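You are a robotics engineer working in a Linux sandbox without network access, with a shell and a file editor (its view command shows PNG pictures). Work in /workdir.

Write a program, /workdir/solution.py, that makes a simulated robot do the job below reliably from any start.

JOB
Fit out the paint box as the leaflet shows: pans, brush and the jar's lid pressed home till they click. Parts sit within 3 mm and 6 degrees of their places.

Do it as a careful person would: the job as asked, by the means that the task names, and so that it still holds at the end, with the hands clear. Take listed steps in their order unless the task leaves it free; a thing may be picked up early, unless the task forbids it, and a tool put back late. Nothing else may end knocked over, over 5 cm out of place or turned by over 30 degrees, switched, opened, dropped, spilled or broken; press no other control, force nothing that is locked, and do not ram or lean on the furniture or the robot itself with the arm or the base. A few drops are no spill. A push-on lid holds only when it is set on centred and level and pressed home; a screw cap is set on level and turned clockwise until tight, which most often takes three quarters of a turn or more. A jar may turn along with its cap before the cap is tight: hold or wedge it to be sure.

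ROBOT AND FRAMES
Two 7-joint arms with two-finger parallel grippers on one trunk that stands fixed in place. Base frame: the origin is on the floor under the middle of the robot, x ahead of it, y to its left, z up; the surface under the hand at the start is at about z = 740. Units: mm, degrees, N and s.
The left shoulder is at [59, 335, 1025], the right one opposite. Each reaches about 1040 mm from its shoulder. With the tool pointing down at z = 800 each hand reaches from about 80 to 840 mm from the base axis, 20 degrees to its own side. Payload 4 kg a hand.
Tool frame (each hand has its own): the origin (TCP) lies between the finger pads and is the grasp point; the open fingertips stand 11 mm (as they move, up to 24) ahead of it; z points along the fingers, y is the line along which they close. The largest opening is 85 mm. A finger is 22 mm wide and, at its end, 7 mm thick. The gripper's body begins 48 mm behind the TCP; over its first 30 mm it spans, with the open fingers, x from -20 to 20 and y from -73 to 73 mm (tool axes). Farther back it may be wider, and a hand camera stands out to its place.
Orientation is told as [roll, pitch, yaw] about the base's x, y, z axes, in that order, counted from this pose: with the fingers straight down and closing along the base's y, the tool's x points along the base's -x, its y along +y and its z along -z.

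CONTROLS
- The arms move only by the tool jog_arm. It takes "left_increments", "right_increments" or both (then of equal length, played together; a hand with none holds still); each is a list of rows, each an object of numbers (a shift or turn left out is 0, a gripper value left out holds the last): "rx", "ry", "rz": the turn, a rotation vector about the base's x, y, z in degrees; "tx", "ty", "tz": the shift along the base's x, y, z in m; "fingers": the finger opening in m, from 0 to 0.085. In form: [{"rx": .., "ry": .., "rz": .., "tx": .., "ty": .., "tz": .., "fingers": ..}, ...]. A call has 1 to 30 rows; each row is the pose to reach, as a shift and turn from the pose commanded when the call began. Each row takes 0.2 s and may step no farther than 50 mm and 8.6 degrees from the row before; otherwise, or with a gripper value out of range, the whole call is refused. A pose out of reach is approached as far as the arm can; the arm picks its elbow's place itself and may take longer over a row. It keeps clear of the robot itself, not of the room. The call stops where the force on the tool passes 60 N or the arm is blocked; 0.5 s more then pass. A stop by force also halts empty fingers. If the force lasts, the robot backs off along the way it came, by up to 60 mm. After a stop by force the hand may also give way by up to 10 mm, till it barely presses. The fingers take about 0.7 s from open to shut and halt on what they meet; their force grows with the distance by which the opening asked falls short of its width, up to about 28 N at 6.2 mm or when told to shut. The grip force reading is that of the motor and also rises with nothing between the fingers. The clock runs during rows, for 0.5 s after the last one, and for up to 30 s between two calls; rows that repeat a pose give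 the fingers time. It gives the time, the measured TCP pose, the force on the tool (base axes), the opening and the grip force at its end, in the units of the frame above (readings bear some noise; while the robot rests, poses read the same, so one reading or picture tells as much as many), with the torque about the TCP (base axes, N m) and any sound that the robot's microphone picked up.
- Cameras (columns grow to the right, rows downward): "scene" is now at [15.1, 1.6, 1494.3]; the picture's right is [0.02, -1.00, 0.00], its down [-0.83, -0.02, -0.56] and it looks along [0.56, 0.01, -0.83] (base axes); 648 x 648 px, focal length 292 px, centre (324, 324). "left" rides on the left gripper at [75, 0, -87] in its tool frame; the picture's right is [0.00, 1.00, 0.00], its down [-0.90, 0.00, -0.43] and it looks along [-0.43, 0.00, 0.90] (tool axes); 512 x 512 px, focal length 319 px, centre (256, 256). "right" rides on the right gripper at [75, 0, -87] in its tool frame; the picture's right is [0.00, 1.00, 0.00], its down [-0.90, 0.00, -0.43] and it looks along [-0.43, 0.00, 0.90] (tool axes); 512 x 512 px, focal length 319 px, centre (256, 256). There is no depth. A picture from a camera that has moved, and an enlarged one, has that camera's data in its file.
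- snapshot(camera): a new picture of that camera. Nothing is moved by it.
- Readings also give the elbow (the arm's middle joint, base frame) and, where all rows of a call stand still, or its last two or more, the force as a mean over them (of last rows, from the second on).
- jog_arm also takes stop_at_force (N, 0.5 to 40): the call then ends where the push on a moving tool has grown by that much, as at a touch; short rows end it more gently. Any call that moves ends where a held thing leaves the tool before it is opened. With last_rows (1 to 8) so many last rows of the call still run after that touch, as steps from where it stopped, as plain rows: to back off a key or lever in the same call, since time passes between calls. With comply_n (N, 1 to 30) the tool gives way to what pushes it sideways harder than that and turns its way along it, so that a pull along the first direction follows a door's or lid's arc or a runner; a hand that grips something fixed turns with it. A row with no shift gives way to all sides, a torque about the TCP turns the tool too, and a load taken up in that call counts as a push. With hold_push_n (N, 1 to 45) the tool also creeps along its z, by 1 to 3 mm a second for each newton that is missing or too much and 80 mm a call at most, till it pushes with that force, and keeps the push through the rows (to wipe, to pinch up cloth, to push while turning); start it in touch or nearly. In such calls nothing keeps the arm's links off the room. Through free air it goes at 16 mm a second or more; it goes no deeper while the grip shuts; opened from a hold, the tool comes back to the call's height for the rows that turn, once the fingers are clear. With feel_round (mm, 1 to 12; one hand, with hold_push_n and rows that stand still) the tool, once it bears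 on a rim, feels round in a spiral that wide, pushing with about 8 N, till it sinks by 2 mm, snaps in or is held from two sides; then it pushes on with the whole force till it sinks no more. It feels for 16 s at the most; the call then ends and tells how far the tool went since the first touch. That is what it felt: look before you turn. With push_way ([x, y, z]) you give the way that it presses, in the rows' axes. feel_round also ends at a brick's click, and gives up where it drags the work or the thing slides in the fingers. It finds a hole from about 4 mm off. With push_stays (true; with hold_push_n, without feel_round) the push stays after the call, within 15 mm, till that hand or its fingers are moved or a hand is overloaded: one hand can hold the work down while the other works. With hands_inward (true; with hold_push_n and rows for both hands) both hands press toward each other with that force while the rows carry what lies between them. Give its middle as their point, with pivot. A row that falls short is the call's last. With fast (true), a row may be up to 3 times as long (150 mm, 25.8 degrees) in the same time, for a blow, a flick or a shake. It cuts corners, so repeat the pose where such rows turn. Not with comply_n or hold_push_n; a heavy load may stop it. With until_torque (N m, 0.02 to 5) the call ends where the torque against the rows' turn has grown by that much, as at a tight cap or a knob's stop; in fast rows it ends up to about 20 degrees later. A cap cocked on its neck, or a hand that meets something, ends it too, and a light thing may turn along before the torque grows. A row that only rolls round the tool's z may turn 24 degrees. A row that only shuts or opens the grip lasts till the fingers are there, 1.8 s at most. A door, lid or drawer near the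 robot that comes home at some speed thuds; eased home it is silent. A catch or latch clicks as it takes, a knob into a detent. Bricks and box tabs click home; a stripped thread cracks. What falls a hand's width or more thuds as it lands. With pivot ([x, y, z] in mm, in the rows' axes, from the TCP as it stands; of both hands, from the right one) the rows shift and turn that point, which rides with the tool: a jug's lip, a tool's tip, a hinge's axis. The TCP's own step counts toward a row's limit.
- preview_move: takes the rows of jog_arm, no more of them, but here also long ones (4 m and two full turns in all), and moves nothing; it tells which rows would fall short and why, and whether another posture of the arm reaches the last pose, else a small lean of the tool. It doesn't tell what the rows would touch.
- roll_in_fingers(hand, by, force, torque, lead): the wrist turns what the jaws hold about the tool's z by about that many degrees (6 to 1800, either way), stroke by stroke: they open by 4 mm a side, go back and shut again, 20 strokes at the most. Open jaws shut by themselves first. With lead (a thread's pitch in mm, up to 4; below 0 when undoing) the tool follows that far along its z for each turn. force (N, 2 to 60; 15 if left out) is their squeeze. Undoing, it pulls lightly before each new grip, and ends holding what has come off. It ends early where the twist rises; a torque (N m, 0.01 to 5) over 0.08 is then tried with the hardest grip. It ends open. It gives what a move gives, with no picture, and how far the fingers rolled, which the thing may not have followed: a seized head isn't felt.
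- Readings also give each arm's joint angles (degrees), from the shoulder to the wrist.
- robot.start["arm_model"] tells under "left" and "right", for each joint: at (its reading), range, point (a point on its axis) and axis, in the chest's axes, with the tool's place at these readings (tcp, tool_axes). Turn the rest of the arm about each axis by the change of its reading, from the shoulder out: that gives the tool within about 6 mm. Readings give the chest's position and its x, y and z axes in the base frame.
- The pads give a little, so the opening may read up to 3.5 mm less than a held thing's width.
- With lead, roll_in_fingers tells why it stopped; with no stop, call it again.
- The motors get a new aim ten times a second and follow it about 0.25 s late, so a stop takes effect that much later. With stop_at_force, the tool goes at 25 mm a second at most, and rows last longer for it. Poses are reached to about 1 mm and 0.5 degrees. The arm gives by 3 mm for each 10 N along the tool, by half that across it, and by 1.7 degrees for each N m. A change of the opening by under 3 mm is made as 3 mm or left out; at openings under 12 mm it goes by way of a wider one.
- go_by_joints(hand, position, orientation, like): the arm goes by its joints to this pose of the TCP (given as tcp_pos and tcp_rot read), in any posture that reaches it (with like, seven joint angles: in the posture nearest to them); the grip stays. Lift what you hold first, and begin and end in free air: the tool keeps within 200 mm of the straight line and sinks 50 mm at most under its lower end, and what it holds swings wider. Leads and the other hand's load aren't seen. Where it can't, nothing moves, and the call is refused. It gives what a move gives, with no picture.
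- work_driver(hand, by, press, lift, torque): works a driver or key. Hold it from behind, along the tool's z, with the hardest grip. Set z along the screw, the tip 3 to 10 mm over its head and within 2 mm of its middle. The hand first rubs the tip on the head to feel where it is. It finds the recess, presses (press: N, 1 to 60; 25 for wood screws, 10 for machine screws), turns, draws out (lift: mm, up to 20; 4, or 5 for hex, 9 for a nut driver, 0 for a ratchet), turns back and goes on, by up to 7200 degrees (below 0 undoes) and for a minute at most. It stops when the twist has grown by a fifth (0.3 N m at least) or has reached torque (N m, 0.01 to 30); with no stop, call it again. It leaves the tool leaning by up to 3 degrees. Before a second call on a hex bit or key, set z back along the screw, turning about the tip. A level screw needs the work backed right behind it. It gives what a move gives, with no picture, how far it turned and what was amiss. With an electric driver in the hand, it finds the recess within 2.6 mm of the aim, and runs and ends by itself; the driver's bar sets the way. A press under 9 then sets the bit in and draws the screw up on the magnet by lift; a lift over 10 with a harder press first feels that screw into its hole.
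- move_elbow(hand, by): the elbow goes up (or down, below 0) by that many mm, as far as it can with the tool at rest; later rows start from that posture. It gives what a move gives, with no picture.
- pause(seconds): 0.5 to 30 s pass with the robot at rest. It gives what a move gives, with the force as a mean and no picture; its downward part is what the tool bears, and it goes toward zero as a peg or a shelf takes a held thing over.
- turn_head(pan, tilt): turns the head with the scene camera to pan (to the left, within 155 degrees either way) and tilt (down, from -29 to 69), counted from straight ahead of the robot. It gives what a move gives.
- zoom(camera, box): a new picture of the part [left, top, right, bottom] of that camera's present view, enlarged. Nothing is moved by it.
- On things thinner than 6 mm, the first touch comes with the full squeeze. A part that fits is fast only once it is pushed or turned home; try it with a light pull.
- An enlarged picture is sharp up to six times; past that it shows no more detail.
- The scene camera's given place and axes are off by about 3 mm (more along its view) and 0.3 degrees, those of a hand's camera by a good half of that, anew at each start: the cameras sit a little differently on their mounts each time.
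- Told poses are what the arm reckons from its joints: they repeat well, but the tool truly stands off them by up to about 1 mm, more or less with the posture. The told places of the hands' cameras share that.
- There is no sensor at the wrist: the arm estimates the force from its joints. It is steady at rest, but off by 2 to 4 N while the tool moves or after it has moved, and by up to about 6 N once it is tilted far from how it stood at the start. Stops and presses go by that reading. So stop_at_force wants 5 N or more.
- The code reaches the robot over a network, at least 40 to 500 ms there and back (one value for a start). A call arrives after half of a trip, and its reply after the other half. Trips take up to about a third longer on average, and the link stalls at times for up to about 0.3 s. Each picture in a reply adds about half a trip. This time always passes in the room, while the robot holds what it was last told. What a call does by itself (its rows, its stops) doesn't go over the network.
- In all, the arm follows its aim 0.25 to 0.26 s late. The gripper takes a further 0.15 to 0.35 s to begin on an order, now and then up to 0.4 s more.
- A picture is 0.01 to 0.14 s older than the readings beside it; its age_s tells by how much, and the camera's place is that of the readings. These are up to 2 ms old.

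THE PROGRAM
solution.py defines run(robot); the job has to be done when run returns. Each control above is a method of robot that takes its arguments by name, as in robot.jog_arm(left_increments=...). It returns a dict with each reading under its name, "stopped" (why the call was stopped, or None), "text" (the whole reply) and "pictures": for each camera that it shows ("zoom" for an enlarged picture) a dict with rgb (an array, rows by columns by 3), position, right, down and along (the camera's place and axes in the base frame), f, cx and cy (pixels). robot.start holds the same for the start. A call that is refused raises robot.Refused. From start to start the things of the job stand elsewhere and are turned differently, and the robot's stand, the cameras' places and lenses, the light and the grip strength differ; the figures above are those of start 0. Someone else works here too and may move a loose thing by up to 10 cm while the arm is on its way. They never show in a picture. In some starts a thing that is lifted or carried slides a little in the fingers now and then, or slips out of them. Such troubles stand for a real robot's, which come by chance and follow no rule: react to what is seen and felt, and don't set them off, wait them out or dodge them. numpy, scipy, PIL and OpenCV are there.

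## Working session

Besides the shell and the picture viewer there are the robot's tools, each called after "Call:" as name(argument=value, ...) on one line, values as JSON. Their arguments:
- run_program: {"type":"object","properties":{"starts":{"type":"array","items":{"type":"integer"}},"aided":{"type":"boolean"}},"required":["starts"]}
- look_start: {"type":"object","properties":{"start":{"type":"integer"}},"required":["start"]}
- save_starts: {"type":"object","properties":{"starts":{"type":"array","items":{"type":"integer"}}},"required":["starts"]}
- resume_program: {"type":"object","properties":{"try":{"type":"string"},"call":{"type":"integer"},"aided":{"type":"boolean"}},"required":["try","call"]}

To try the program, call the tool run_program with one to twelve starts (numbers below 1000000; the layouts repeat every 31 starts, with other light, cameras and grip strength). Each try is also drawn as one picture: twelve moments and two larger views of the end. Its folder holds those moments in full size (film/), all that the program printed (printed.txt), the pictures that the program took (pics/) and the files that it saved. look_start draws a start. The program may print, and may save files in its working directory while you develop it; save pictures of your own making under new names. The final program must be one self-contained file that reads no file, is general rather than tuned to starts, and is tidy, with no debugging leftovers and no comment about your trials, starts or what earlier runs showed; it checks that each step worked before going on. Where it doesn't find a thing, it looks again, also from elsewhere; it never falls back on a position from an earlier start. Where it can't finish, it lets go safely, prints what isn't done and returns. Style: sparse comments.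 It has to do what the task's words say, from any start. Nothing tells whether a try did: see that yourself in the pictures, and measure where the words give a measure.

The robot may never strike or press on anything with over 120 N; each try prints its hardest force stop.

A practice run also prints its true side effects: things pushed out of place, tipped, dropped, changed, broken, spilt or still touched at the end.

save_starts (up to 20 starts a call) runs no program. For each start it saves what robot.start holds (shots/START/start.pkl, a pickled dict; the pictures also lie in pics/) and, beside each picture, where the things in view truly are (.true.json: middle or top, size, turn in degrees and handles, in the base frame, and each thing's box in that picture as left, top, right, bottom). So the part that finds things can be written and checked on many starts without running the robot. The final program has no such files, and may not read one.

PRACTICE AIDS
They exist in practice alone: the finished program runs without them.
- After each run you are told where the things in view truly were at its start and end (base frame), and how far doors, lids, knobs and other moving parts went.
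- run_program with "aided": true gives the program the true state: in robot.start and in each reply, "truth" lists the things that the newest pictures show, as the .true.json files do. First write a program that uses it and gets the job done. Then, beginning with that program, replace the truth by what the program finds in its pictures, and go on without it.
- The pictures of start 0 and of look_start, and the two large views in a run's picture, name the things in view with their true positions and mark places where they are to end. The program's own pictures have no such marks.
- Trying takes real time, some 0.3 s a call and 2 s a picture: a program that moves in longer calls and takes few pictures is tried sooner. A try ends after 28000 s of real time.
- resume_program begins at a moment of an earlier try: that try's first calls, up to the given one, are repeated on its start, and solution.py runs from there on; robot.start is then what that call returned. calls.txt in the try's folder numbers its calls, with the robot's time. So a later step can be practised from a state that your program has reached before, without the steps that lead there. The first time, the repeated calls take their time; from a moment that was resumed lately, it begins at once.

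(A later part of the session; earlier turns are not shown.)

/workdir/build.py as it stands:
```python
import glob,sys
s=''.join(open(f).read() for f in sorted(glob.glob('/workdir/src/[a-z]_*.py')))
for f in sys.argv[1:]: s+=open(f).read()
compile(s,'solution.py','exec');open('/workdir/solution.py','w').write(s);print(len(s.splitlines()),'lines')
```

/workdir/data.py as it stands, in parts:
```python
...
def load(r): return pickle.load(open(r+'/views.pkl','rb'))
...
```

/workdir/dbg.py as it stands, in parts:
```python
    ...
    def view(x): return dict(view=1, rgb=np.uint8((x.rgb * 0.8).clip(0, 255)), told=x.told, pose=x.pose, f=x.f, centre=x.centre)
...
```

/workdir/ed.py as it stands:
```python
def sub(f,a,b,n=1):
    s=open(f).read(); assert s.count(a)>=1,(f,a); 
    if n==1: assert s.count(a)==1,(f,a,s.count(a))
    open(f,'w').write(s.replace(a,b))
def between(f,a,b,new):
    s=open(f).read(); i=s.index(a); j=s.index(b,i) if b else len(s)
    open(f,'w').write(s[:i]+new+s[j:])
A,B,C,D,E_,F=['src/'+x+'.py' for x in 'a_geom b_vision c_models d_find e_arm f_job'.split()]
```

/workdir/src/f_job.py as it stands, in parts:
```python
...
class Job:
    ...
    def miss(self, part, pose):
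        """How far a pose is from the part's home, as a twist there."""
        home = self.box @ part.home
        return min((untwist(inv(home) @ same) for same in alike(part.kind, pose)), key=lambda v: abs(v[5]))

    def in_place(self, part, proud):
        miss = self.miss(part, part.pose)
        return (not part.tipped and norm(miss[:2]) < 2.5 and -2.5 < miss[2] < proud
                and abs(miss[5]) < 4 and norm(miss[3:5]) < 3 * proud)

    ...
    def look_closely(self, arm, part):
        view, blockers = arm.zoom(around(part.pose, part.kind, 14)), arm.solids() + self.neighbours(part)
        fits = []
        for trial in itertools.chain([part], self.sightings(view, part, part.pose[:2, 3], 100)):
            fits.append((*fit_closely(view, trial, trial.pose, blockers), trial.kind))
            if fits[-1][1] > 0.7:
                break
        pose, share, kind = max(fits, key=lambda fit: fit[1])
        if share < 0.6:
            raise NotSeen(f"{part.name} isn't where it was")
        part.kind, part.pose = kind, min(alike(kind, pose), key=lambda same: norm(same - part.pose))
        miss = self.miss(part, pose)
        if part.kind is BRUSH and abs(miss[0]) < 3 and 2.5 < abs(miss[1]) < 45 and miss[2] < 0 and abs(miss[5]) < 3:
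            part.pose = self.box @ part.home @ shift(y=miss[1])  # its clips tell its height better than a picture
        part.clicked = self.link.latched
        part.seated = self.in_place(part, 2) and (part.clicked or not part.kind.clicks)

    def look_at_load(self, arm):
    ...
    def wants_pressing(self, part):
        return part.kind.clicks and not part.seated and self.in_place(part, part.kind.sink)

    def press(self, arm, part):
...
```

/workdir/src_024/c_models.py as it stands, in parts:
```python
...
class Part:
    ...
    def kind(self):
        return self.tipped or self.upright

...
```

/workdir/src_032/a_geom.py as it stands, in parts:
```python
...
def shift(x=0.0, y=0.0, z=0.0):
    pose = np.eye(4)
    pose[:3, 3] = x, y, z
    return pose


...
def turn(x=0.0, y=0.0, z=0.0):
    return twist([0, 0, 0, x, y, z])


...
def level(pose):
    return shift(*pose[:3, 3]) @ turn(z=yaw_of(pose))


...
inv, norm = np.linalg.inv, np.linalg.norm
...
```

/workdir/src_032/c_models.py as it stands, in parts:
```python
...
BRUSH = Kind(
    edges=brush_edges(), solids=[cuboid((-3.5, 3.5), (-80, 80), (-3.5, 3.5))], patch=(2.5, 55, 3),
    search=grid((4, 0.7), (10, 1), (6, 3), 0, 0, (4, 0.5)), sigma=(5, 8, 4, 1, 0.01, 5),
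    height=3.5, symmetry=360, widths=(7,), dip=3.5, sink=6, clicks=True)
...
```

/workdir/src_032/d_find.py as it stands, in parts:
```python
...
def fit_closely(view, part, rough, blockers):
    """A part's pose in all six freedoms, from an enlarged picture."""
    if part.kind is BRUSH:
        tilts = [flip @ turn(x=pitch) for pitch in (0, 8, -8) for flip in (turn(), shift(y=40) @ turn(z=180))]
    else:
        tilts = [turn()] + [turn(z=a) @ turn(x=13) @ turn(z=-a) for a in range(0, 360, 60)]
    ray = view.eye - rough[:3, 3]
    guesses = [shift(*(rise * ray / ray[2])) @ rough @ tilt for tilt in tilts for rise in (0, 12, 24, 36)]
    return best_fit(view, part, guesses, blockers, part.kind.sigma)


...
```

```bash
cd /workdir; export OMP_NUM_THREADS=1; python3 - <<'E'
from ed import *
sub(D,'''    if part.kind is BRUSH:
        tilts = [flip @ turn(x=pitch) for pitch in (0, 8, -8) for flip in (turn(), shift(y=40) @ turn(z=180))]
    else:
        tilts = [turn()] + [turn(z=a) @ turn(x=13) @ turn(z=-a) for a in range(0, 360, 60)]
    ray = view.eye - rough[:3, 3]
    guesses = [shift(*(rise * ray / ray[2])) @ rough @ tilt for tilt in tilts for rise in (0, 12, 24, 36)]
''','''    if part.kind is BRUSH:  # taken as level, since its pitch hardly shows
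        rough, lies = level(rough), [turn(), shift(y=40) @ turn(z=180)]
    else:
        lies = [turn()] + [turn(z=a) @ turn(x=13) @ turn(z=-a) for a in range(0, 360, 60)]
    ray = view.eye - rough[:3, 3]
    guesses = [shift(*(rise * ray / ray[2])) @ rough @ lie for lie in lies for rise in (0, 12, 24, 36)]
''')
sub(F,'''abs(miss[0]) < 3 and 2.5 < abs(miss[1]) < 45''','''abs(miss[0]) < 3 and abs(miss[1]) < 45''')
sub(F,'''        part.clicked = self.link.latched
        part.seated = self.in_place(part, 2) and (part.clicked or not part.kind.clicks)
''','''        part.clicked = self.link.latched and norm(miss[:2]) < 6
        down = self.in_place(part, 2) or (part.clicked and part.pressed)
        part.seated = down and (part.clicked or not part.kind.clicks)
''')
sub(F,'''        return part.kind.clicks and not part.seated and self.in_place(part, part.kind.sink)
''','''        return part.kind.clicks and not part.seated and (part.clicked or self.in_place(part, part.kind.sink))
''')
E
echo pops; grep -c "pop" runs/02[2-9]*/log.txt runs/03*/log.txt | grep -v ":0"; echo presses; grep -h "^press" runs/02[3]*/log.txt runs/03[134]*/log.txt | sort | uniq -c; echo; grep -h "  check" runs/023*/log.txt runs/03[134]*/log.txt | grep False | grep -v brush | cut -c1-100; grep -h "begin leaflet" runs/034*/log.txt | cut -c1-150; for s in 141 153; do grep -A8 "met something" runs/034_start$s/log.txt | grep -E "met some|find_part" | head -3 | cut -c1-130;  grep -B6 "met something" runs/034_start$s/log.txt | grep -E "fit_closely|stop_at" | cut -c1-160; done
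```

```text
pops
runs/033_start135/log.txt:1
presses
      2 press ['left', 'brush']
      2 press ['left', 'pan 2']
      2 press ['left', 'pan 5']
      2 press ['left', 'pan 7']
      3 press ['right', 'brush']
      2 press ['right', 'lid']
      1 press ['right', 'pan 2']
      1 press ['right', 'pan 6']
      1 press ['right', 'pan 7']
      3 press ['right', 'pan 8']

  check pan 2 [-0.13  0.39  0.53 -5.8   2.76  0.34] False 6.6s
  check pan 7 [-0.47 -1.15  0.33  1.11  0.28 -0.86] False 3.0s
  check pan 6 [ 0.03 -1.    0.88  2.85 -0.09 -0.22] False 4.5s
  check pan 2 [-0.29 -0.25  0.88  6.17 -2.38  0.48] False 7.6s
  check pan 5 [ 0.29  0.08  0.76 -6.2   3.64  0.84] False 8.1s
  check pan 7 [ 0.6  -0.6   1.38  0.01  2.56 -0.05] False 4.8s
  check pan 8 [-0.27 -0.29  2.26 11.68 -0.3   0.14] False 3.6s
  check pan 8 [-0.05 -0.31  2.3  11.66 -0.15  0.06] False 3.8s
  check pan 8 [ 0.21 -0.34  2.27 11.6  -0.13  0.14] False 4.1s
  check pan 8 [ 0.37 -0.18  2.47 11.53 -0.12  0.03] False 3.4s
  check pan 5 [-0.01  0.92  0.89 -0.5   0.26 -0.53] False 3.1s
  check pan 7 [-0.05 -0.65  0.61 -1.03  0.46 -0.05] False 3.1s
  check pan 2 [ 0.21 -0.39  1.12 -0.15  0.09  0.33] False 3.3s
  check mixing dish [-0.4  -0.06  2.38 -0.07  1.32  0.07] False 3.2s
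  check mixing dish [ 0.15  0.27  2.25  0.42  1.55 -0.11] False 5.7s
  check jar [ 0.39 -0.28  2.63 -0.43  1.87 -0.25] False 8.5s
  check jar [ 0.58 -0.71  2.35 -0.15  1.79  0.02] False 7.6s
  check lid [ 0.13 -0.34  2.12 -0.09  1.07  0.  ] False 3.2s
  check lid [ 0.49 -0.28  2.08 -0.46  0.35  0.  ] False 3.0s
  begin leaflet [830.01 -75.7  795.66   0.05  -0.39  -0.14] mid [872.67  59.13 874.07] 231.9s
  begin leaflet [829.24 -76.21 794.61   0.06  -0.36  -0.52] mid [872.85  58.31 873.03] 220.0s
  begin leaflet [829.19 -75.42 796.32   0.03  -0.18   0.25] mid [871.24  59.72 874.51] 228.7s
  begin leaflet [841.59 -91.82 793.27   0.    -0.41   0.  ] mid [883.91  43.18 871.57] 237.8s
  begin leaflet [ 844.27 -107.38  791.06   -0.04   -0.17   -0.14] mid [887.26  27.56 869.08] 238.5s
  begin leaflet [ 834.22 -176.48  790.84   -0.1    -0.26   -0.36] mid [877.58 -41.61 868.79] 222.0s
  begin leaflet [ 829.93 -223.55  797.56   -0.1    -0.49    0.37] mid [871.27 -88.15 875.68] 222.9s
  begin leaflet [ 829.58 -174.94  797.12    0.01   -0.54    0.11] mid [871.45 -39.87 875.53] 218.0s
  begin leaflet [ 829.35 -174.32  796.54   -0.01   -0.28    0.06] mid [871.7  -39.26 874.72] 216.3s
  begin leaflet [ 878.   -112.09  800.77    0.11   -0.66   -0.24] mid [920.53  22.58 879.52] 227.4s
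  begin leaflet [ 829.4  -225.79  796.21   -0.     -0.23   -0.36] mid [872.81 -91.06 874.37] 221.5s
  begin leaflet [ 830.87 -225.19  793.77   -0.05   -0.11   -0.2 ] mid [874.06 -90.27 871.72] 238.5s
  take !! the fingers met something above mixing dish
  find_part mixing dish [ 711.2  -226.35  761.99    0.      0.    132.3 ] s0.26 0.5s
  fit_closely mixing dish [ 746.9  -255.37  761.06    0.32    0.08  136.01] q0.82  4.3s
  #182 t303 r n9 {'stop_at_force': 10} [745.8, -257.7, 779.4] [-0.6, 7.5, -133.7] F [-1.8, 0.1, 4.5] op 65.2  
  take !! the fingers met something above pan 7
  find_part pan 7 [763.63 297.91 758.94   0.     0.   153.73] s0.51 0.4s
  fit_closely pan 7 [764.68 299.6  758.04  -3.42  18.66 150.98] q0.85  0.2s
  #132 t249 l n9 {'stop_at_force': 10} [764.9, 306.2, 775.8] [12.7, 9.7, 153.6] F [1.7, 1.1, -0.5] op 44.9  
```

```bash
cd /workdir; grep -B14 -A22 "pop" runs/033_start135/log.txt | grep -vE "snapshot|zoom" | cut -c1-180; echo ....; grep -B12 -A22 "met something" runs/034_start153/log.txt | grep -vE "snapshot|zoom" | cut -c1-170
```

```text
  fit_closely brush [585.86  -1.81 751.57  -7.89   0.02  -0.13] q0.82  2.2s
  plan left lean 8.0 tcp [ -0.   -50.89  24.06] w7 op13 yaw 90 spot [514.41   0.29  -0.13] 4.9s
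  #260 t500 r n16  [419.8, -500.8, 949.8] [0.0, 0.1, -90.1] F [2.0, 0.8, 1.2] op 84.8  
  #261 t505 l n17  [586.1, -35.1, 827.0] [0.1, 16.1, 89.9] F [-3.4, -0.7, 0.0] op 13.2  
  fit_closely brush [586.69   0.07 753.08  -0.16   0.01   0.33] q0.83  2.2s
  plan left lean 8.0 tcp [ -0.   -50.89  24.06] w7 op13 yaw 90 spot [514.41   0.29  -0.13] 4.9s
take ['brush', '']
  #263 t514 l n2  [586.1, -45.9, 815.5] [-0.1, 7.7, 89.9] F [-1.6, -0.6, 1.5] op 13.2  
  #264 t517 l n10 {'stop_at_force': 10} [586.3, -51.4, 780.0] [-0.1, 8.0, 89.9] F [-2.6, 1.7, 6.1] op 13.5  
  #265 t518 l n1  [586.3, -51.9, 780.7] [0.0, 8.0, 89.9] F [-1.8, 1.1, 3.1] op 13.2  
  #266 t519 l n1  [587.1, -52.4, 780.6] [-0.1, 8.1, 89.9] F [0.8, -1.1, 3.7] op 6.8  
set_down ['left', '']
  #267 t521 l n5  [513.1, -51.4, 800.9] [0.0, 8.0, 89.9] F [0.3, -0.9, 0.7] op 6.8  ['heard: pop']
  fit_held brush slip [ 0.09  0.07 -0.74  0.04 -0.22  0.07] q0.94  0.1s
  #269 t522 l n1  [514.6, -52.3, 779.8] [-0.1, 8.1, 89.9] F [0.5, -0.6, 1.5] op 6.8  
  #270 t525 l n11 {'stop_at_force': 6} [514.7, -52.5, 772.2] [0.0, 8.0, 89.9] F [0.1, 0.3, 2.3] op 6.8 the force on the tool ch 
  #271 t526 l n1  [514.7, -52.4, 772.1] [0.0, 8.0, 89.4] F [0.2, 0.4, 2.4] op 16.7  
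  #272 t527 l n3  [514.6, -46.0, 817.0] [-0.1, 8.1, 89.4] F [-0.4, -1.3, 0.3] op 16.7  
approach ['brush']
  #273 t528 l n3  [515.1, 0.0, 878.5] [0.0, 0.4, 90.4] F [0.1, -0.7, 0.2] op 16.7  
  find_part brush [514.94  -1.53 754.02   0.     0.    -0.77] s0.37 1.1s
  plan left lean 0.0 tcp [ 0.   0.  21.2] w7 op23 yaw 89 spot None 0.0s
  #275 t531 l n2  [514.5, -2.2, 819.4] [0.2, -0.3, 88.8] F [-1.1, -0.8, 2.0] op 22.7  
  fit_closely brush [514.97  -0.57 749.17   1.06  -0.01  -0.62] q0.94  0.1s
  plan left lean 0.0 tcp [ 0.   0.  21.2] w7 op23 yaw 89 spot None 0.0s
take ['brush', '']
  #277 t532 l n1  [515.2, -0.7, 806.2] [0.2, -0.8, 89.3] F [-2.5, 1.1, 0.8] op 22.7  
  #278 t535 l n11 {'stop_at_force': 10} [515.1, -0.7, 769.7] [0.1, -1.2, 89.4] F [-1.9, 0.6, 2.7] op 22.7 the force on the tool ch 
  #279 t537 l n1  [515.1, -0.7, 770.0] [0.1, -1.2, 89.4] F [-0.8, -0.2, 2.1] op 6.8  
insert ['left', 'brush']
  #280 t538 l n5  [585.6, -2.7, 802.3] [-0.2, -0.2, 89.7] F [-1.3, 0.3, 0.8] op 6.8  
....
  #127 t240 l n12  [757.7, 296.9, 889.9] [-4.0, 0.2, 90.1] F [0.2, 1.2, -0.4] op 84.7  
  find_part pan 7 [763.66 298.18 758.94   0.     0.   154.16] s0.50 0.3s
  plan left lean 4.0 tcp [ 1.25  0.   17.77] w28 op44 yaw 154 spot [515.94   0.6   -0.27] 0.5s
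  #129 t243 l n10  [760.0, 300.4, 822.6] [0.0, 4.1, 154.1] F [2.3, 0.9, 1.2] op 44.9  
  fit_closely pan 7 [764.68 299.6  758.04  -3.42  18.66 150.98] q0.85  0.2s
  plan left lean 4.0 tcp [ 1.25  0.   17.77] w28 op44 yaw 152 spot [515.94   0.6   -0.27] 0.5s
take ['pan 7', '']
  #131 t246 l n3  [761.4, 311.4, 807.2] [12.7, 9.7, 153.5] F [0.4, 1.7, -1.5] op 44.9  
  #132 t249 l n9 {'stop_at_force': 10} [764.9, 306.2, 775.8] [12.7, 9.7, 153.6] F [1.7, 1.1, -0.5] op 44.9  
  #133 t250 l n1  [765.4, 307.2, 776.6] [12.8, 9.7, 153.6] F [-0.4, 2.2, -0.3] op 44.9  
  take !! the fingers met something above pan 7
recover []
  #134 t251 l n2  [763.1, 319.6, 820.1] [12.8, 9.6, 153.5] F [1.6, 0.6, -0.2] op 44.9  
approach ['pan 7']
  #135 t254 l n12  [756.1, 300.3, 887.7] [-3.8, 0.1, 90.1] F [0.9, -0.2, -0.9] op 44.9  
  find_part pan 7 [763.63 297.91 758.94   0.     0.   153.73] s0.51 0.4s
  plan left lean 4.0 tcp [ 1.25  0.   17.77] w28 op44 yaw 154 spot [515.94   0.6   -0.27] 0.5s
  #137 t257 l n10  [759.0, 300.1, 820.9] [0.0, 4.1, 153.5] F [0.4, 1.2, 0.5] op 44.9  
  fit_closely pan 7 [763.58 299.41 757.65  -3.41  18.72 150.85] q0.86  0.2s
  plan left lean 4.0 tcp [ 1.25  0.   17.77] w28 op44 yaw 152 spot [515.94   0.6   -0.27] 0.5s
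take ['pan 7', '']
  #139 t260 l n3  [761.7, 313.3, 807.4] [12.5, 9.6, 153.2] F [-0.2, 1.0, -0.6] op 44.9  
  #140 t263 l n9 {'stop_at_force': 10} [761.9, 304.3, 775.9] [13.2, 9.4, 153.4] F [-0.6, 0.5, -1.1] op 44.9  
  #141 t264 l n1  [762.9, 304.4, 774.2] [13.0, 9.9, 153.3] F [0.5, 2.0, -2.4] op 44.9  
  #142 t265 l n1  [763.0, 304.7, 774.5] [13.0, 9.9, 153.3] F [-0.4, 1.5, -0.9] op 27.9  
set_down ['left', '']
  #143 t270 l n22  [576.6, 73.9, 807.2] [-1.9, 4.3, 36.5] F [-0.8, 2.0, -1.2] op 27.9  
  #144 t272 l n6  [517.1, 0.4, 805.3] [0.2, 4.4, -0.2] F [0.6, 1.1, -0.2] op 27.9  
  fit_held pan 7 slip [ 1.4  -0.63 -3.25 -0.14  0.    0.12] q0.88  0.1s
  #146 t273 l n1  [515.7, 0.6, 787.0] [0.2, 3.9, -0.6] F [0.9, 2.0, -1.1] op 27.9  
```

```bash
cd /workdir; export OMP_NUM_THREADS=1; ls shots | tr '\n' ' '; python3 - <<'E'
import json,glob,re
for s in (139,140,141,142,143,144,146,147,148,149,153,155):
    lay=s%31; got=None
    for d in glob.glob('shots/*'):
        if int(d.split('/')[1])%31==lay:
            for f in glob.glob(d+'/**/*.true.json',recursive=True):
                T=json.load(open(f)); T=T if isinstance(T,list) else T.get('things',T)
                for t in T:
                    if 'leaflet' in t['name']: got=(t.get('centre'),t.get('yaw'))
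    l=[x for x in open(f'runs/034_start{s}/log.txt') if 'begin leaflet' in x][0]
    print(s,lay,got,l.split('mid')[1].strip()[:26], [x.strip()[:90] for x in open(f'runs/034_start{s}/log.txt') if 'fit_box' in x][0])
E
for s in 139 140 141 142 143 144 147 149 153 155; do grep " insp " runs/034_start$s/log.txt | awk -F'[][]' '{split($2,a," "); d=sqrt(a[1]^2+a[2]^2); if(d>m)m=d} END{printf "%.1f ", m}'; done
```

```text
0 1 10 11 12 13 14 15 16 17 18 19 2 20 21 22 23 24 25 26 27 28 29 3 30 4 5 6 7 8 9 139 15 None [872.67  59.13 874.07] 231 fit_box (array([641.86,  59.55, 747.43,   0.15,   0.27,   0.02]), 0.77) 0.8s
140 16 ([893.0, 60.0, 873.0], -90.0) [872.85  58.31 873.03] 220 fit_box (array([639.68,  59.85, 747.24,   0.27,   0.3 ,  -0.25]), 0.78) 2.0s
141 17 ([893.0, 60.0, 873.0], -90.0) [871.24  59.72 874.51] 228 fit_box (array([639.63,  60.89, 748.57,  -0.01,   0.39,   0.22]), 0.79) 1.5s
142 18 None [883.91  43.18 871.57] 237 fit_box (array([641.23,  64.24, 746.14,  -0.04,   0.35,   0.22]), 0.79) 0.5s
143 19 None [887.26  27.56 869.08] 238 fit_box (array([632.91,  63.4 , 745.07,  -0.09,   0.28,   0.12]), 0.77) 0.6s
144 20 ([893.0, -40.0, 873.0], -90.0) [877.58 -41.61 868.79] 222 fit_box (array([644.03, -45.87, 744.24,  -0.  ,   0.49,  -0.2 ]), 0.79) 0.4s
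146 22 None [871.27 -88.15 875.68] 222 fit_box (array([641.81, -91.42, 748.24,  -0.39,   0.34,   0.15]), 0.79) 1.4s
147 23 None [871.45 -39.87 875.53] 218 fit_box (array([646.05, -37.69, 747.92,  -0.04,   0.21,   0.21]), 0.81) 0.5s
148 24 ([893.0, -40.0, 873.0], -90.0) [871.7  -39.26 874.72] 216 fit_box (array([637.34, -36.19, 748.09,  -0.05,   0.44,   0.14]), 0.76) 0.4s
149 25 None [920.53  22.58 879.52] 227 fit_box (array([692.14,  11.56, 749.47,   0.19,   0.17,   0.05]), 0.76) 1.5s
153 29 None [872.81 -91.06 874.37] 221 fit_box (array([635.77, -90.6 , 748.12,   0.07,   0.24,  -0.14]), 0.82) 0.5s
155 0 None [874.06 -90.27 871.72] 238 fit_box (array([637.65, -90.51, 746.73,  -0.02,   0.43,  -0.02]), 0.8) 0.4s
1.8 1.7 1.8 1.4 1.0 1.5 1.9 2.6 1.5 1.4 
```

```bash
cd /workdir; export OMP_NUM_THREADS=1; python3 - <<'E'
import glob,cv2,numpy as np
ims=[]
for s in (140,142,143,149):
    p=sorted(glob.glob(f'runs/034_start{s}/pics/*_zoom.png'))[1]; ims.append(cv2.resize(cv2.imread(p),(400,400)))
cv2.imwrite('v/b.png',np.hstack(ims))
E
python3 build.py dbg.py
```

```text
1603 lines
```

View /workdir/v/b.png

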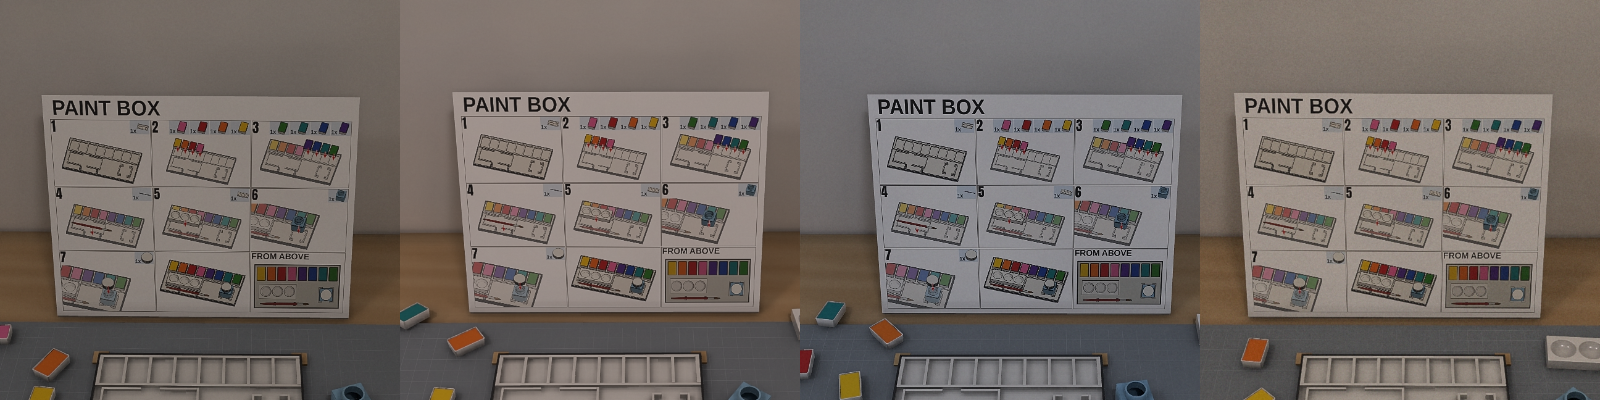

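Call:
run_program(starts=[156,157,158,159,160,162,163,164,165,166,177,179])

```text
start 156: the program ran to its end; ended at 504 s after 248 calls; force stops 0; side effects: none; picture: runs/035_start156/film.png
truly, at the start (base frame, mm): mixing dish middle [726.0, -340.0, 754.0], turned 160.0 degrees; water jar middle [617.0, -246.0, 765.0], turned 12.0 degrees; paint pan middle [750.0, 35.0, 753.0], turned 3.0 degrees; paint pan middle [723.0, 137.0, 753.0], turned 33.0 degrees; paint pan middle [524.0, 9.0, 753.0], turned -24.0 degrees; paint pan middle [746.0, 311.0, 753.0], turned 171.0 degrees; paint pan middle [670.0, 346.0, 752.0], turned 50.0 degrees; paint pan middle [485.0, 144.0, 753.0], turned -105.0 degrees; paint pan middle [718.0, 223.0, 753.0], turned -83.0 degrees; paint pan middle [491.0, 204.0, 753.0], turned 3.0 degrees; jar lid middle [600.0, -303.0, 752.0], turned -84.0 degrees; travel brush middle [537.0, -300.0, 758.0], turned -90.0 degrees; paint parts board middle [623.0, -40.0, 749.0], turned -90.0 degrees; paint box middle [643.0, -40.0, 753.0], turned -90.0 degrees; paint box leaflet middle [893.0, -40.0, 873.0], turned -90.0 degrees; teal stitched napkin middle [586.0, 552.0, 741.0], its own corners [[718.0, 431.0, 741.0], [709.0, 675.0, 742.0], [462.0, 668.0, 741.0], [471.0, 424.0, 743.0]], 100% lying open
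truly, at the end (base frame, mm): mixing dish middle [628.0, 21.0, 758.0], turned -90.0 degrees; water jar middle [618.0, -136.0, 769.0], turned 90.0 degrees; paint pan middle [686.0, 75.0, 757.0], turned -90.0 degrees; paint pan middle [685.0, 42.0, 757.0], turned 90.0 degrees; paint pan middle [685.0, 9.0, 757.0], turned -90.0 degrees; paint pan middle [685.0, -24.0, 757.0], turned 90.0 degrees; paint pan middle [685.0, -57.0, 757.0], turned -90.0 degrees; paint pan middle [685.0, -90.0, 757.0], turned -90.0 degrees; paint pan middle [685.0, -123.0, 757.0], turned -90.0 degrees; paint pan middle [685.0, -156.0, 757.0], turned -90.0 degrees; jar lid middle [618.0, -136.0, 787.0], turned -54.0 degrees; travel brush middle [586.0, -2.0, 758.0], turned -90.0 degrees; teal stitched napkin middle [586.0, 552.0, 741.0], its own corners [[718.0, 431.0, 741.0], [709.0, 675.0, 742.0], [462.0, 668.0, 741.0], [471.0, 424.0, 743.0]], 100% lying open
pan 6: the part slipped out of the fingers
The paint box is fitted out.
calls 248 t 503.3

start 157: the program ran to its end; ended at 466 s after 242 calls; force stops 0; side effects: none; picture: runs/035_start157/film.png
truly, at the start (base frame, mm): mixing dish middle [760.0, -370.0, 754.0], turned -87.0 degrees; water jar middle [636.0, -255.0, 765.0], turned -84.0 degrees; paint pan middle [654.0, 164.0, 753.0], turned 178.0 degrees; paint pan middle [718.0, 161.0, 753.0], turned -96.0 degrees; paint pan middle [488.0, 385.0, 747.0], turned 179.0 degrees; paint pan middle [718.0, 285.0, 753.0], turned -90.0 degrees; paint pan middle [624.0, 395.0, 747.0], turned 47.0 degrees; paint pan middle [470.0, 218.0, 753.0], turned 73.0 degrees; paint pan middle [738.0, 221.0, 753.0], turned 134.0 degrees; paint pan middle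 [481.0, 329.0, 753.0], turned 81.0 degrees; jar lid middle [674.0, -346.0, 752.0], turned 120.0 degrees; travel brush middle [537.0, -300.0, 758.0], turned -90.0 degrees; teal stitched napkin middle [586.0, 552.0, 741.0], its own corners [[718.0, 431.0, 741.0], [709.0, 675.0, 742.0], [462.0, 668.0, 741.0], [471.0, 424.0, 743.0]], 100% lying open; paint parts board middle [623.0, -40.0, 749.0], turned -90.0 degrees; paint box middle [643.0, -40.0, 753.0], turned -90.0 degrees
truly, at the end (base frame, mm): mixing dish middle [628.0, 22.0, 758.0], turned -90.0 degrees; water jar middle [618.0, -135.0, 769.0], turned -90.0 degrees; paint pan middle [686.0, 75.0, 757.0], turned 90.0 degrees; paint pan middle [686.0, 42.0, 757.0], turned -90.0 degrees; paint pan middle [686.0, 9.0, 757.0], turned 89.0 degrees; paint pan middle [686.0, -24.0, 757.0], turned -90.0 degrees; paint pan middle [686.0, -57.0, 757.0], turned -90.0 degrees; paint pan middle [686.0, -90.0, 757.0], turned 90.0 degrees; paint pan middle [686.0, -123.0, 757.0], turned 90.0 degrees; paint pan middle [686.0, -156.0, 757.0], turned 91.0 degrees; jar lid middle [618.0, -135.0, 787.0], turned -120.0 degrees; travel brush middle [587.0, -2.0, 758.0], turned -90.0 degrees; teal stitched napkin middle [586.0, 552.0, 741.0], its own corners [[718.0, 431.0, 741.0], [709.0, 675.0, 742.0], [462.0, 668.0, 741.0], [471.0, 424.0, 743.0]], 100% lying open
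pan 2: the part slipped out of the fingers
The paint box is fitted out.
calls 242 t 465.4

start 158: the program ran to its end; ended at 455 s after 238 calls; force stops 0; side effects: none; picture: runs/035_start158/film.png
truly, at the start (base frame, mm): mixing dish middle [774.0, -232.0, 754.0], turned 45.0 degrees; water jar middle [667.0, -142.0, 765.0], turned -98.0 degrees; paint pan middle [628.0, 261.0, 753.0], turned -96.0 degrees; paint pan middle [756.0, 204.0, 753.0], turned -85.0 degrees; paint pan middle [606.0, 495.0, 747.0], turned -123.0 degrees; paint pan middle [736.0, 445.0, 752.0], turned 29.0 degrees; paint pan middle [660.0, 361.0, 753.0], turned 16.0 degrees; paint pan middle [491.0, 40.0, 753.0], turned -26.0 degrees; paint pan middle [746.0, 332.0, 753.0], turned 37.0 degrees; paint pan middle [493.0, 269.0, 753.0], turned -110.0 degrees; jar lid middle [651.0, -293.0, 752.0], turned -126.0 degrees; travel brush middle [537.0, -200.0, 758.0], turned -90.0 degrees; paint parts board middle [623.0, 60.0, 749.0], turned -90.0 degrees; paint box middle [643.0, 60.0, 753.0], turned -90.0 degrees
truly, at the end (base frame, mm): mixing dish middle [628.0, 122.0, 758.0], turned 90.0 degrees; water jar middle [617.0, -36.0, 769.0], turned 0.0 degrees; paint pan middle [686.0, 175.0, 757.0], turned -90.0 degrees; paint pan middle [686.0, 142.0, 757.0], turned -90.0 degrees; paint pan middle [686.0, 109.0, 757.0], turned 90.0 degrees; paint pan middle [686.0, 76.0, 757.0], turned -90.0 degrees; paint pan middle [686.0, 43.0, 757.0], turned -90.0 degrees; paint pan middle [686.0, 10.0, 757.0], turned -90.0 degrees; paint pan middle [686.0, -23.0, 757.0], turned -90.0 degrees; paint pan middle [686.0, -56.0, 757.0], turned -90.0 degrees; jar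 lid middle [617.0, -36.0, 787.0], turned -97.0 degrees; travel brush middle [587.0, 98.0, 758.0], turned -90.0 degrees; teal stitched napkin middle [586.0, 652.0, 741.0], its own corners [[718.0, 531.0, 741.0], [709.0, 775.0, 742.0], [462.0, 768.0, 741.0], [471.0, 524.0, 743.0]], 100% lying open
The paint box is fitted out.
calls 238 t 454.6

start 159: the program ran to its end; ended at 393 s after 235 calls; force stops 0; side effects: none; picture: runs/035_start159/film.png
truly, at the start (base frame, mm): mixing dish middle [728.0, -286.0, 754.0], turned -59.0 degrees; water jar middle [645.0, -150.0, 765.0], turned 19.0 degrees; paint pan middle [628.0, 261.0, 753.0], turned -96.0 degrees; paint pan middle [698.0, 262.0, 753.0], turned 17.0 degrees; paint pan middle [576.0, 312.0, 753.0], turned -116.0 degrees; paint pan middle [755.0, 401.0, 753.0], turned -115.0 degrees; paint pan middle [475.0, 306.0, 753.0], turned -135.0 degrees; paint pan middle [477.0, 381.0, 753.0], turned 23.0 degrees; paint pan middle [752.0, 288.0, 753.0], turned -157.0 degrees; paint pan middle [507.0, 99.0, 753.0], turned 170.0 degrees; jar lid middle [632.0, -309.0, 752.0], turned 63.0 degrees; travel brush middle [537.0, -200.0, 758.0], turned -90.0 degrees; paint parts board middle [623.0, 60.0, 749.0], turned -90.0 degrees; paint box middle [643.0, 60.0, 753.0], turned -90.0 degrees; paint box leaflet middle [901.0, 20.0, 873.0], turned -90.0 degrees
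truly, at the end (base frame, mm): mixing dish middle [627.0, 122.0, 758.0], turned -90.0 degrees; water jar middle [616.0, -35.0, 769.0], turned 90.0 degrees; paint pan middle [685.0, 175.0, 757.0], turned -90.0 degrees; paint pan middle [685.0, 142.0, 757.0], turned -90.0 degrees; paint pan middle [685.0, 109.0, 757.0], turned -90.0 degrees; paint pan middle [685.0, 76.0, 757.0], turned -90.0 degrees; paint pan middle [685.0, 43.0, 757.0], turned -90.0 degrees; paint pan middle [685.0, 10.0, 757.0], turned -90.0 degrees; paint pan middle [685.0, -23.0, 757.0], turned 90.0 degrees; paint pan middle [685.0, -56.0, 757.0], turned 90.0 degrees; jar lid middle [616.0, -35.0, 787.0], turned -176.0 degrees; travel brush middle [586.0, 98.0, 758.0], turned -90.0 degrees; teal stitched napkin middle [586.0, 652.0, 741.0], its own corners [[718.0, 530.0, 741.0], [709.0, 774.0, 742.0], [463.0, 768.0, 741.0], [471.0, 524.0, 743.0]], 100% lying open
The paint box is fitted out.
calls 235 t 392.5

start 160: the program ran to its end; ended at 517 s after 233 calls; force stops 0; side effects: none; picture: runs/035_start160/film.png
truly, at the start (base frame, mm): mixing dish middle [728.0, -362.0, 754.0], turned 22.0 degrees; water jar middle [756.0, -138.0, 765.0], turned -167.0 degrees; paint pan middle [651.0, 133.0, 753.0], turned 82.0 degrees; paint pan middle [757.0, 12.0, 753.0], turned 30.0 degrees; paint pan middle [693.0, 338.0, 753.0], turned 43.0 degrees; paint pan middle [718.0, 285.0, 753.0], turned -90.0 degrees; paint pan middle [572.0, 391.0, 747.0], turned -138.0 degrees; paint pan middle [488.0, 37.0, 753.0], turned -93.0 degrees; paint pan middle [776.0, 210.0, 753.0], turned 160.0 degrees; paint pan middle [506.0, 146.0, 753.0], turned -166.0 degrees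; jar lid middle [610.0, -270.0, 752.0], turned -67.0 degrees; travel brush middle [537.0, -300.0, 758.0], turned -90.0 degrees; paint parts board middle [623.0, -40.0, 749.0], turned -90.0 degrees; paint box middle [643.0, -40.0, 753.0], turned -90.0 degrees
truly, at the end (base frame, mm): mixing dish middle [628.0, 22.0, 758.0], turned 90.0 degrees; water jar middle [618.0, -134.0, 769.0], turned -90.0 degrees; paint pan middle [686.0, 76.0, 757.0], turned 90.0 degrees; paint pan middle [686.0, 43.0, 757.0], turned 90.0 degrees; paint pan middle [686.0, 10.0, 757.0], turned -90.0 degrees; paint pan middle [686.0, -23.0, 757.0], turned -90.0 degrees; paint pan middle [686.0, -56.0, 757.0], turned 90.0 degrees; paint pan middle [686.0, -89.0, 757.0], turned -90.0 degrees; paint pan middle [686.0, -122.0, 757.0], turned 90.0 degrees; paint pan middle [686.0, -155.0, 757.0], turned -90.0 degrees; jar lid middle [618.0, -134.0, 787.0], turned 24.0 degrees; travel brush middle [587.0, -1.0, 758.0], turned -90.0 degrees; teal stitched napkin middle [586.0, 552.0, 741.0], its own corners [[718.0, 431.0, 741.0], [709.0, 675.0, 742.0], [462.0, 668.0, 741.0], [471.0, 424.0, 743.0]], 100% lying open
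The paint box is fitted out.
calls 233 t 516.1

start 162: the program ran to its end; ended at 477 s after 274 calls; force stops 0; side effects: none; picture: runs/035_start162/film.png
truly, at the start (base frame, mm): mixing dish middle [775.0, -270.0, 754.0], turned -110.0 degrees; water jar middle [702.0, -140.0, 765.0], turned 125.0 degrees; paint pan middle [710.0, 254.0, 753.0], turned 163.0 degrees; paint pan middle [806.0, 156.0, 753.0], turned -78.0 degrees; paint pan middle [515.0, 346.0, 753.0], turned -49.0 degrees; paint pan middle [769.0, 362.0, 753.0], turned -143.0 degrees; paint pan middle [714.0, 452.0, 751.0], turned -22.0 degrees; paint pan middle [656.0, 450.0, 751.0], turned -101.0 degrees; paint pan middle [838.0, 384.0, 752.0], turned -143.0 degrees; paint pan middle [544.0, 199.0, 753.0], turned 116.0 degrees; jar lid middle [632.0, -293.0, 752.0], turned 140.0 degrees; travel brush middle [587.0, -200.0, 758.0], turned -90.0 degrees; paint parts board middle [673.0, 60.0, 749.0], turned -90.0 degrees; paint box middle [693.0, 60.0, 753.0], turned -90.0 degrees; teal stitched napkin middle [636.0, 652.0, 741.0], its own corners [[768.0, 530.0, 741.0], [759.0, 774.0, 742.0], [513.0, 768.0, 741.0], [521.0, 524.0, 743.0]], 100% lying open
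truly, at the end (base frame, mm): mixing dish middle [679.0, 121.0, 758.0], turned -90.0 degrees; water jar middle [668.0, -36.0, 769.0], turned 180.0 degrees; paint pan middle [736.0, 175.0, 757.0], turned 90.0 degrees; paint pan middle [736.0, 142.0, 757.0], turned -90.0 degrees; paint pan middle [736.0, 109.0, 757.0], turned -91.0 degrees; paint pan middle [736.0, 76.0, 757.0], turned 90.0 degrees; paint pan middle [736.0, 43.0, 757.0], turned -90.0 degrees; paint pan middle [736.0, 10.0, 757.0], turned -90.0 degrees; paint pan middle [736.0, -23.0, 757.0], turned -90.0 degrees; paint pan middle [736.0, -56.0, 757.0], turned 91.0 degrees; jar lid middle [668.0, -36.0, 787.0], turned -100.0 degrees; travel brush middle [637.0, 97.0, 758.0], turned -90.0 degrees; teal stitched napkin middle [636.0, 652.0, 741.0], its own corners [[768.0, 530.0, 741.0], [759.0, 774.0, 742.0], [513.0, 768.0, 741.0], [521.0, 524.0, 743.0]], 100% lying open
pan 7: the part slipped out of the fingers
pan 7: the part slipped out of the fingers
The paint box is fitted out.
calls 274 t 477.2

start 163: the program ran to its end; ended at 430 s after 230 calls; force stops 0; side effects: none; picture: runs/035_start163/film.png
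truly, at the start (base frame, mm): mixing dish middle [732.0, -215.0, 754.0], turned 89.0 degrees; water jar middle [643.0, -198.0, 765.0], turned 166.0 degrees; paint pan middle [755.0, 189.0, 753.0], turned 157.0 degrees; paint pan middle [759.0, 85.0, 753.0], turned 147.0 degrees; paint pan middle [538.0, -43.0, 753.0], turned -6.0 degrees; paint pan middle [724.0, 373.0, 753.0], turned 83.0 degrees; paint pan middle [467.0, 167.0, 753.0], turned 41.0 degrees; paint pan middle [578.0, 316.0, 753.0], turned -157.0 degrees; paint pan middle [756.0, 303.0, 753.0], turned 57.0 degrees; paint pan middle [465.0, 264.0, 753.0], turned -52.0 degrees; jar lid middle [588.0, -363.0, 752.0], turned 69.0 degrees; travel brush middle [537.0, -250.0, 758.0], turned -90.0 degrees; paint parts board middle [623.0, 10.0, 749.0], turned -90.0 degrees; paint box middle [643.0, 10.0, 753.0], turned -90.0 degrees
truly, at the end (base frame, mm): mixing dish middle [628.0, 71.0, 758.0], turned 90.0 degrees; water jar middle [618.0, -85.0, 769.0], turned -90.0 degrees; paint pan middle [685.0, 125.0, 757.0], turned 90.0 degrees; paint pan middle [685.0, 92.0, 757.0], turned 90.0 degrees; paint pan middle [685.0, 59.0, 757.0], turned -90.0 degrees; paint pan middle [685.0, 26.0, 757.0], turned 91.0 degrees; paint pan middle [686.0, -7.0, 757.0], turned 90.0 degrees; paint pan middle [686.0, -40.0, 757.0], turned 90.0 degrees; paint pan middle [686.0, -73.0, 757.0], turned -89.0 degrees; paint pan middle [686.0, -106.0, 757.0], turned -90.0 degrees; jar lid middle [618.0, -85.0, 787.0], turned -170.0 degrees; travel brush middle [586.0, 47.0, 758.0], turned -89.0 degrees; teal stitched napkin middle [586.0, 602.0, 741.0], its own corners [[718.0, 481.0, 741.0], [709.0, 725.0, 742.0], [462.0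, 718.0, 741.0], [471.0, 474.0, 743.0]], 100% lying open
The paint box is fitted out.
calls 230 t 429.2

start 164: the program ran to its end; ended at 520 s after 288 calls; force stops 0; side effects: none; picture: runs/035_start164/film.png
truly, at the start (base frame, mm): mixing dish middle [797.0, -249.0, 753.0], turned 132.0 degrees; water jar middle [619.0, -120.0, 765.0], turned 104.0 degrees; paint pan middle [672.0, 269.0, 753.0], turned -102.0 degrees; paint pan middle [733.0, 256.0, 753.0], turned 94.0 degrees; paint pan middle [586.0, 455.0, 751.0], turned 134.0 degrees; paint pan middle [797.0, 368.0, 751.0], turned 80.0 degrees; paint pan middle [485.0, 325.0, 753.0], turned -147.0 degrees; paint pan middle [527.0, 161.0, 753.0], turned -43.0 degrees; paint pan middle [774.0, 448.0, 752.0], turned 135.0 degrees; paint pan middle [519.0, 89.0, 753.0], turned 15.0 degrees; jar lid middle [699.0, -289.0, 752.0], turned -81.0 degrees; travel brush middle [537.0, -200.0, 758.0], turned -90.0 degrees; paint parts board middle [623.0, 60.0, 749.0], turned -90.0 degrees; paint box middle [643.0, 60.0, 753.0], turned -90.0 degrees
truly, at the end (base frame, mm): mixing dish middle [628.0, 122.0, 758.0], turned -90.0 degrees; water jar middle [618.0, -35.0, 769.0], turned -180.0 degrees; paint pan middle [685.0, 175.0, 757.0], turned -90.0 degrees; paint pan middle [686.0, 142.0, 757.0], turned 90.0 degrees; paint pan middle [686.0, 109.0, 757.0], turned 90.0 degrees; paint pan middle [686.0, 76.0, 757.0], turned -90.0 degrees; paint pan middle [686.0, 43.0, 757.0], turned 90.0 degrees; paint pan middle [686.0, 10.0, 757.0], turned -90.0 degrees; paint pan middle [686.0, -23.0, 757.0], turned 90.0 degrees; paint pan middle [686.0, -56.0, 757.0], turned 90.0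 degrees; jar lid middle [618.0, -35.0, 787.0], turned -9.0 degrees; travel brush middle [587.0, 97.0, 758.0], turned -90.0 degrees; teal stitched napkin middle [586.0, 652.0, 741.0], its own corners [[718.0, 530.0, 741.0], [709.0, 774.0, 742.0], [463.0, 768.0, 741.0], [471.0, 524.0, 743.0]], 100% lying open
pan 4: pan 4 isn't between the fingers as it should be
The paint box is fitted out.
calls 288 t 519.9

start 165: the program ran to its end; ended at 532 s after 265 calls; force stops 0; side effects: none; picture: runs/035_start165/film.png
truly, at the start (base frame, mm): mixing dish middle [799.0, -329.0, 753.0], turned 9.0 degrees; water jar middle [698.0, -237.0, 765.0], turned 43.0 degrees; paint pan middle [628.0, 161.0, 753.0], turned -96.0 degrees; paint pan middle [688.0, 171.0, 753.0], turned -6.0 degrees; paint pan middle [475.0, 351.0, 751.0], turned -138.0 degrees; paint pan middle [743.0, 348.0, 751.0], turned 59.0 degrees; paint pan middle [661.0, 303.0, 753.0], turned 75.0 degrees; paint pan middle [498.0, 278.0, 753.0], turned -15.0 degrees; paint pan middle [788.0, 211.0, 752.0], turned -119.0 degrees; paint pan middle [607.0, 382.0, 747.0], turned 74.0 degrees; jar lid middle [617.0, -364.0, 752.0], turned 31.0 degrees; travel brush middle [537.0, -300.0, 758.0], turned -90.0 degrees; paint parts board middle [623.0, -40.0, 749.0], turned -90.0 degrees; paint box middle [643.0, -40.0, 753.0], turned -90.0 degrees; teal stitched napkin middle [586.0, 552.0, 741.0], its own corners [[718.0, 430.0, 741.0], [709.0, 674.0, 742.0], [463.0, 668.0, 741.0], [471.0, 424.0, 743.0]], 100% lying open
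truly, at the end (base frame, mm): mixing dish middle [628.0, 22.0, 758.0], turned 90.0 degrees; water jar middle [617.0, -135.0, 769.0], turned 90.0 degrees; paint pan middle [686.0, 75.0, 757.0], turned -90.0 degrees; paint pan middle [686.0, 42.0, 757.0], turned -90.0 degrees; paint pan middle [686.0, 9.0, 757.0], turned 90.0 degrees; paint pan middle [685.0, -24.0, 757.0], turned 90.0 degrees; paint pan middle [685.0, -57.0, 757.0], turned 90.0 degrees; paint pan middle [685.0, -90.0, 757.0], turned -90.0 degrees; paint pan middle [685.0, -123.0, 757.0], turned 89.0 degrees; paint pan middle [685.0, -156.0, 757.0], turned 90.0 degrees; jar lid middle [617.0, -135.0, 787.0], turned 137.0 degrees; travel brush middle [587.0, -2.0, 758.0], turned -90.0 degrees; teal stitched napkin middle [586.0, 552.0, 741.0], its own corners [[718.0, 430.0, 741.0], [709.0, 674.0, 742.0], [463.0, 668.0, 741.0], [471.0, 424.0, 743.0]], 100% lying open
The paint box is fitted out.
calls 265 t 531.3

start 166: the program ran to its end; ended at 450 s after 249 calls; force stops 0; side effects: none; picture: runs/035_start166/film.png
truly, at the start (base frame, mm): mixing dish middle [709.0, -397.0, 754.0], turned 1.0 degrees; water jar middle [628.0, -243.0, 765.0], turned 115.0 degrees; paint pan middle [650.0, 174.0, 753.0], turned -1.0 degrees; paint pan middle [746.0, 174.0, 753.0], turned -95.0 degrees; paint pan middle [468.0, 86.0, 753.0], turned -152.0 degrees; paint pan middle [759.0, 292.0, 753.0], turned 151.0 degrees; paint pan middle [654.0, 236.0, 753.0], turned -25.0 degrees; paint pan middle [484.0, 310.0, 753.0], turned 87.0 degrees; paint pan middle [718.0, 223.0, 753.0], turned -83.0 degrees; paint pan middle [586.0, 359.0, 750.0], turned 72.0 degrees; jar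 lid middle [652.0, -329.0, 752.0], turned 115.0 degrees; travel brush middle [537.0, -300.0, 758.0], turned -90.0 degrees; paint parts board middle [623.0, -40.0, 749.0], turned -90.0 degrees; paint box middle [643.0, -40.0, 753.0], turned -90.0 degrees; paint box leaflet middle [897.0, -19.0, 873.0], turned -90.0 degrees
truly, at the end (base frame, mm): mixing dish middle [629.0, 22.0, 758.0], turned 90.0 degrees; water jar middle [619.0, -136.0, 769.0], turned 90.0 degrees; paint pan middle [686.0, 75.0, 757.0], turned -90.0 degrees; paint pan middle [686.0, 42.0, 757.0], turned -90.0 degrees; paint pan middle [686.0, 9.0, 757.0], turned -90.0 degrees; paint pan middle [686.0, -24.0, 757.0], turned 90.0 degrees; paint pan middle [686.0, -57.0, 757.0], turned -90.0 degrees; paint pan middle [686.0, -90.0, 757.0], turned 90.0 degrees; paint pan middle [686.0, -123.0, 757.0], turned -90.0 degrees; paint pan middle [686.0, -156.0, 757.0], turned 90.0 degrees; jar lid middle [619.0, -136.0, 787.0], turned 81.0 degrees; travel brush middle [587.0, -3.0, 758.0], turned -90.0 degrees; teal stitched napkin middle [586.0, 552.0, 741.0], its own corners [[718.0, 431.0, 741.0], [709.0, 675.0, 742.0], [462.0, 668.0, 741.0], [471.0, 424.0, 743.0]], 100% lying open
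pan 7: pan 7 isn't where it was
The paint box is fitted out.
calls 249 t 449.9

start 177: the program ran to its end; ended at 496 s after 274 calls; force stops 0; side effects: none; picture: runs/035_start177/film.png
truly, at the start (base frame, mm): mixing dish middle [645.0, -370.0, 754.0], turned -3.0 degrees; water jar middle [758.0, -126.0, 765.0], turned -2.0 degrees; paint pan middle [742.0, 97.0, 753.0], turned -79.0 degrees; paint pan middle [756.0, -23.0, 753.0], turned 103.0 degrees; paint pan middle [504.0, 183.0, 753.0], turned 121.0 degrees; paint pan middle [769.0, 248.0, 753.0], turned 14.0 degrees; paint pan middle [556.0, 282.0, 753.0], turned 90.0 degrees; paint pan middle [677.0, 335.0, 747.0], turned 143.0 degrees; paint pan middle [739.0, 179.0, 753.0], turned 31.0 degrees; paint pan middle [505.0, -7.0, 753.0], turned 71.0 degrees; jar lid middle [702.0, -447.0, 752.0], turned -7.0 degrees; travel brush middle [537.0, -350.0, 758.0], turned -90.0 degrees; paint parts board middle [623.0, -90.0, 749.0], turned -90.0 degrees; paint box middle [643.0, -90.0, 753.0], turned -90.0 degrees
truly, at the end (base frame, mm): mixing dish middle [627.0, -29.0, 758.0], turned 90.0 degrees; water jar middle [617.0, -185.0, 769.0], turned 90.0 degrees; paint pan middle [685.0, 25.0, 757.0], turned -90.0 degrees; paint pan middle [685.0, -8.0, 757.0], turned 90.0 degrees; paint pan middle [685.0, -41.0, 757.0], turned 90.0 degrees; paint pan middle [685.0, -74.0, 757.0], turned -90.0 degrees; paint pan middle [685.0, -107.0, 757.0], turned 90.0 degrees; paint pan middle [685.0, -140.0, 757.0], turned 90.0 degrees; paint pan middle [685.0, -173.0, 757.0], turned -90.0 degrees; paint pan middle [685.0, -206.0, 757.0], turned 90.0 degrees; jar lid middle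 [617.0, -185.0, 787.0], turned 98.0 degrees; travel brush middle [586.0, -52.0, 758.0], turned -90.0 degrees; teal stitched napkin middle [586.0, 502.0, 741.0], its own corners [[718.0, 381.0, 741.0], [709.0, 625.0, 742.0], [462.0, 618.0, 741.0], [471.0, 374.0, 743.0]], 100% lying open
pan 1: pan 1 isn't where it was
The paint box is fitted out.
calls 274 t 496.2

start 179: the program ran to its end; ended at 474 s after 247 calls; force stops 0; side effects: none; picture: runs/035_start179/film.png
truly, at the start (base frame, mm): mixing dish middle [680.0, -365.0, 754.0], turned -91.0 degrees; water jar middle [726.0, -247.0, 765.0], turned -50.0 degrees; paint pan middle [628.0, 161.0, 753.0], turned -96.0 degrees; paint pan middle [754.0, 106.0, 753.0], turned -174.0 degrees; paint pan middle [604.0, 371.0, 747.0], turned 149.0 degrees; paint pan middle [787.0, 228.0, 752.0], turned 115.0 degrees; paint pan middle [687.0, 335.0, 753.0], turned 18.0 degrees; paint pan middle [526.0, -25.0, 753.0], turned -150.0 degrees; paint pan middle [746.0, 309.0, 753.0], turned 167.0 degrees; paint pan middle [468.0, 288.0, 753.0], turned 17.0 degrees; jar lid middle [600.0, -415.0, 752.0], turned -68.0 degrees; travel brush middle [537.0, -300.0, 758.0], turned -90.0 degrees; paint parts board middle [623.0, -40.0, 749.0], turned -90.0 degrees; paint box middle [643.0, -40.0, 753.0], turned -90.0 degrees; teal stitched napkin middle [586.0, 552.0, 741.0], its own corners [[718.0, 430.0, 741.0], [709.0, 674.0, 742.0], [463.0, 668.0, 741.0], [471.0, 424.0, 743.0]], 100% lying open
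truly, at the end (base frame, mm): mixing dish middle [628.0, 21.0, 758.0], turned -90.0 degrees; water jar middle [618.0, -135.0, 769.0], turned 0.0 degrees; paint pan middle [685.0, 75.0, 757.0], turned -90.0 degrees; paint pan middle [685.0, 42.0, 757.0], turned 90.0 degrees; paint pan middle [685.0, 9.0, 757.0], turned 90.0 degrees; paint pan middle [685.0, -24.0, 757.0], turned 90.0 degrees; paint pan middle [685.0, -57.0, 757.0], turned -90.0 degrees; paint pan middle [685.0, -90.0, 757.0], turned -90.0 degrees; paint pan middle [685.0, -123.0, 757.0], turned 90.0 degrees; paint pan middle [685.0, -156.0, 757.0], turned 90.0 degrees; jar lid middle [618.0, -135.0, 787.0], turned 53.0 degrees; travel brush middle [586.0, -2.0, 758.0], turned -90.0 degrees; teal stitched napkin middle [586.0, 552.0, 741.0], its own corners [[718.0, 430.0, 741.0], [709.0, 674.0, 742.0], [463.0, 668.0, 741.0], [471.0, 424.0, 743.0]], 100% lying open
The paint box is fitted out.
calls 247 t 473.7
```

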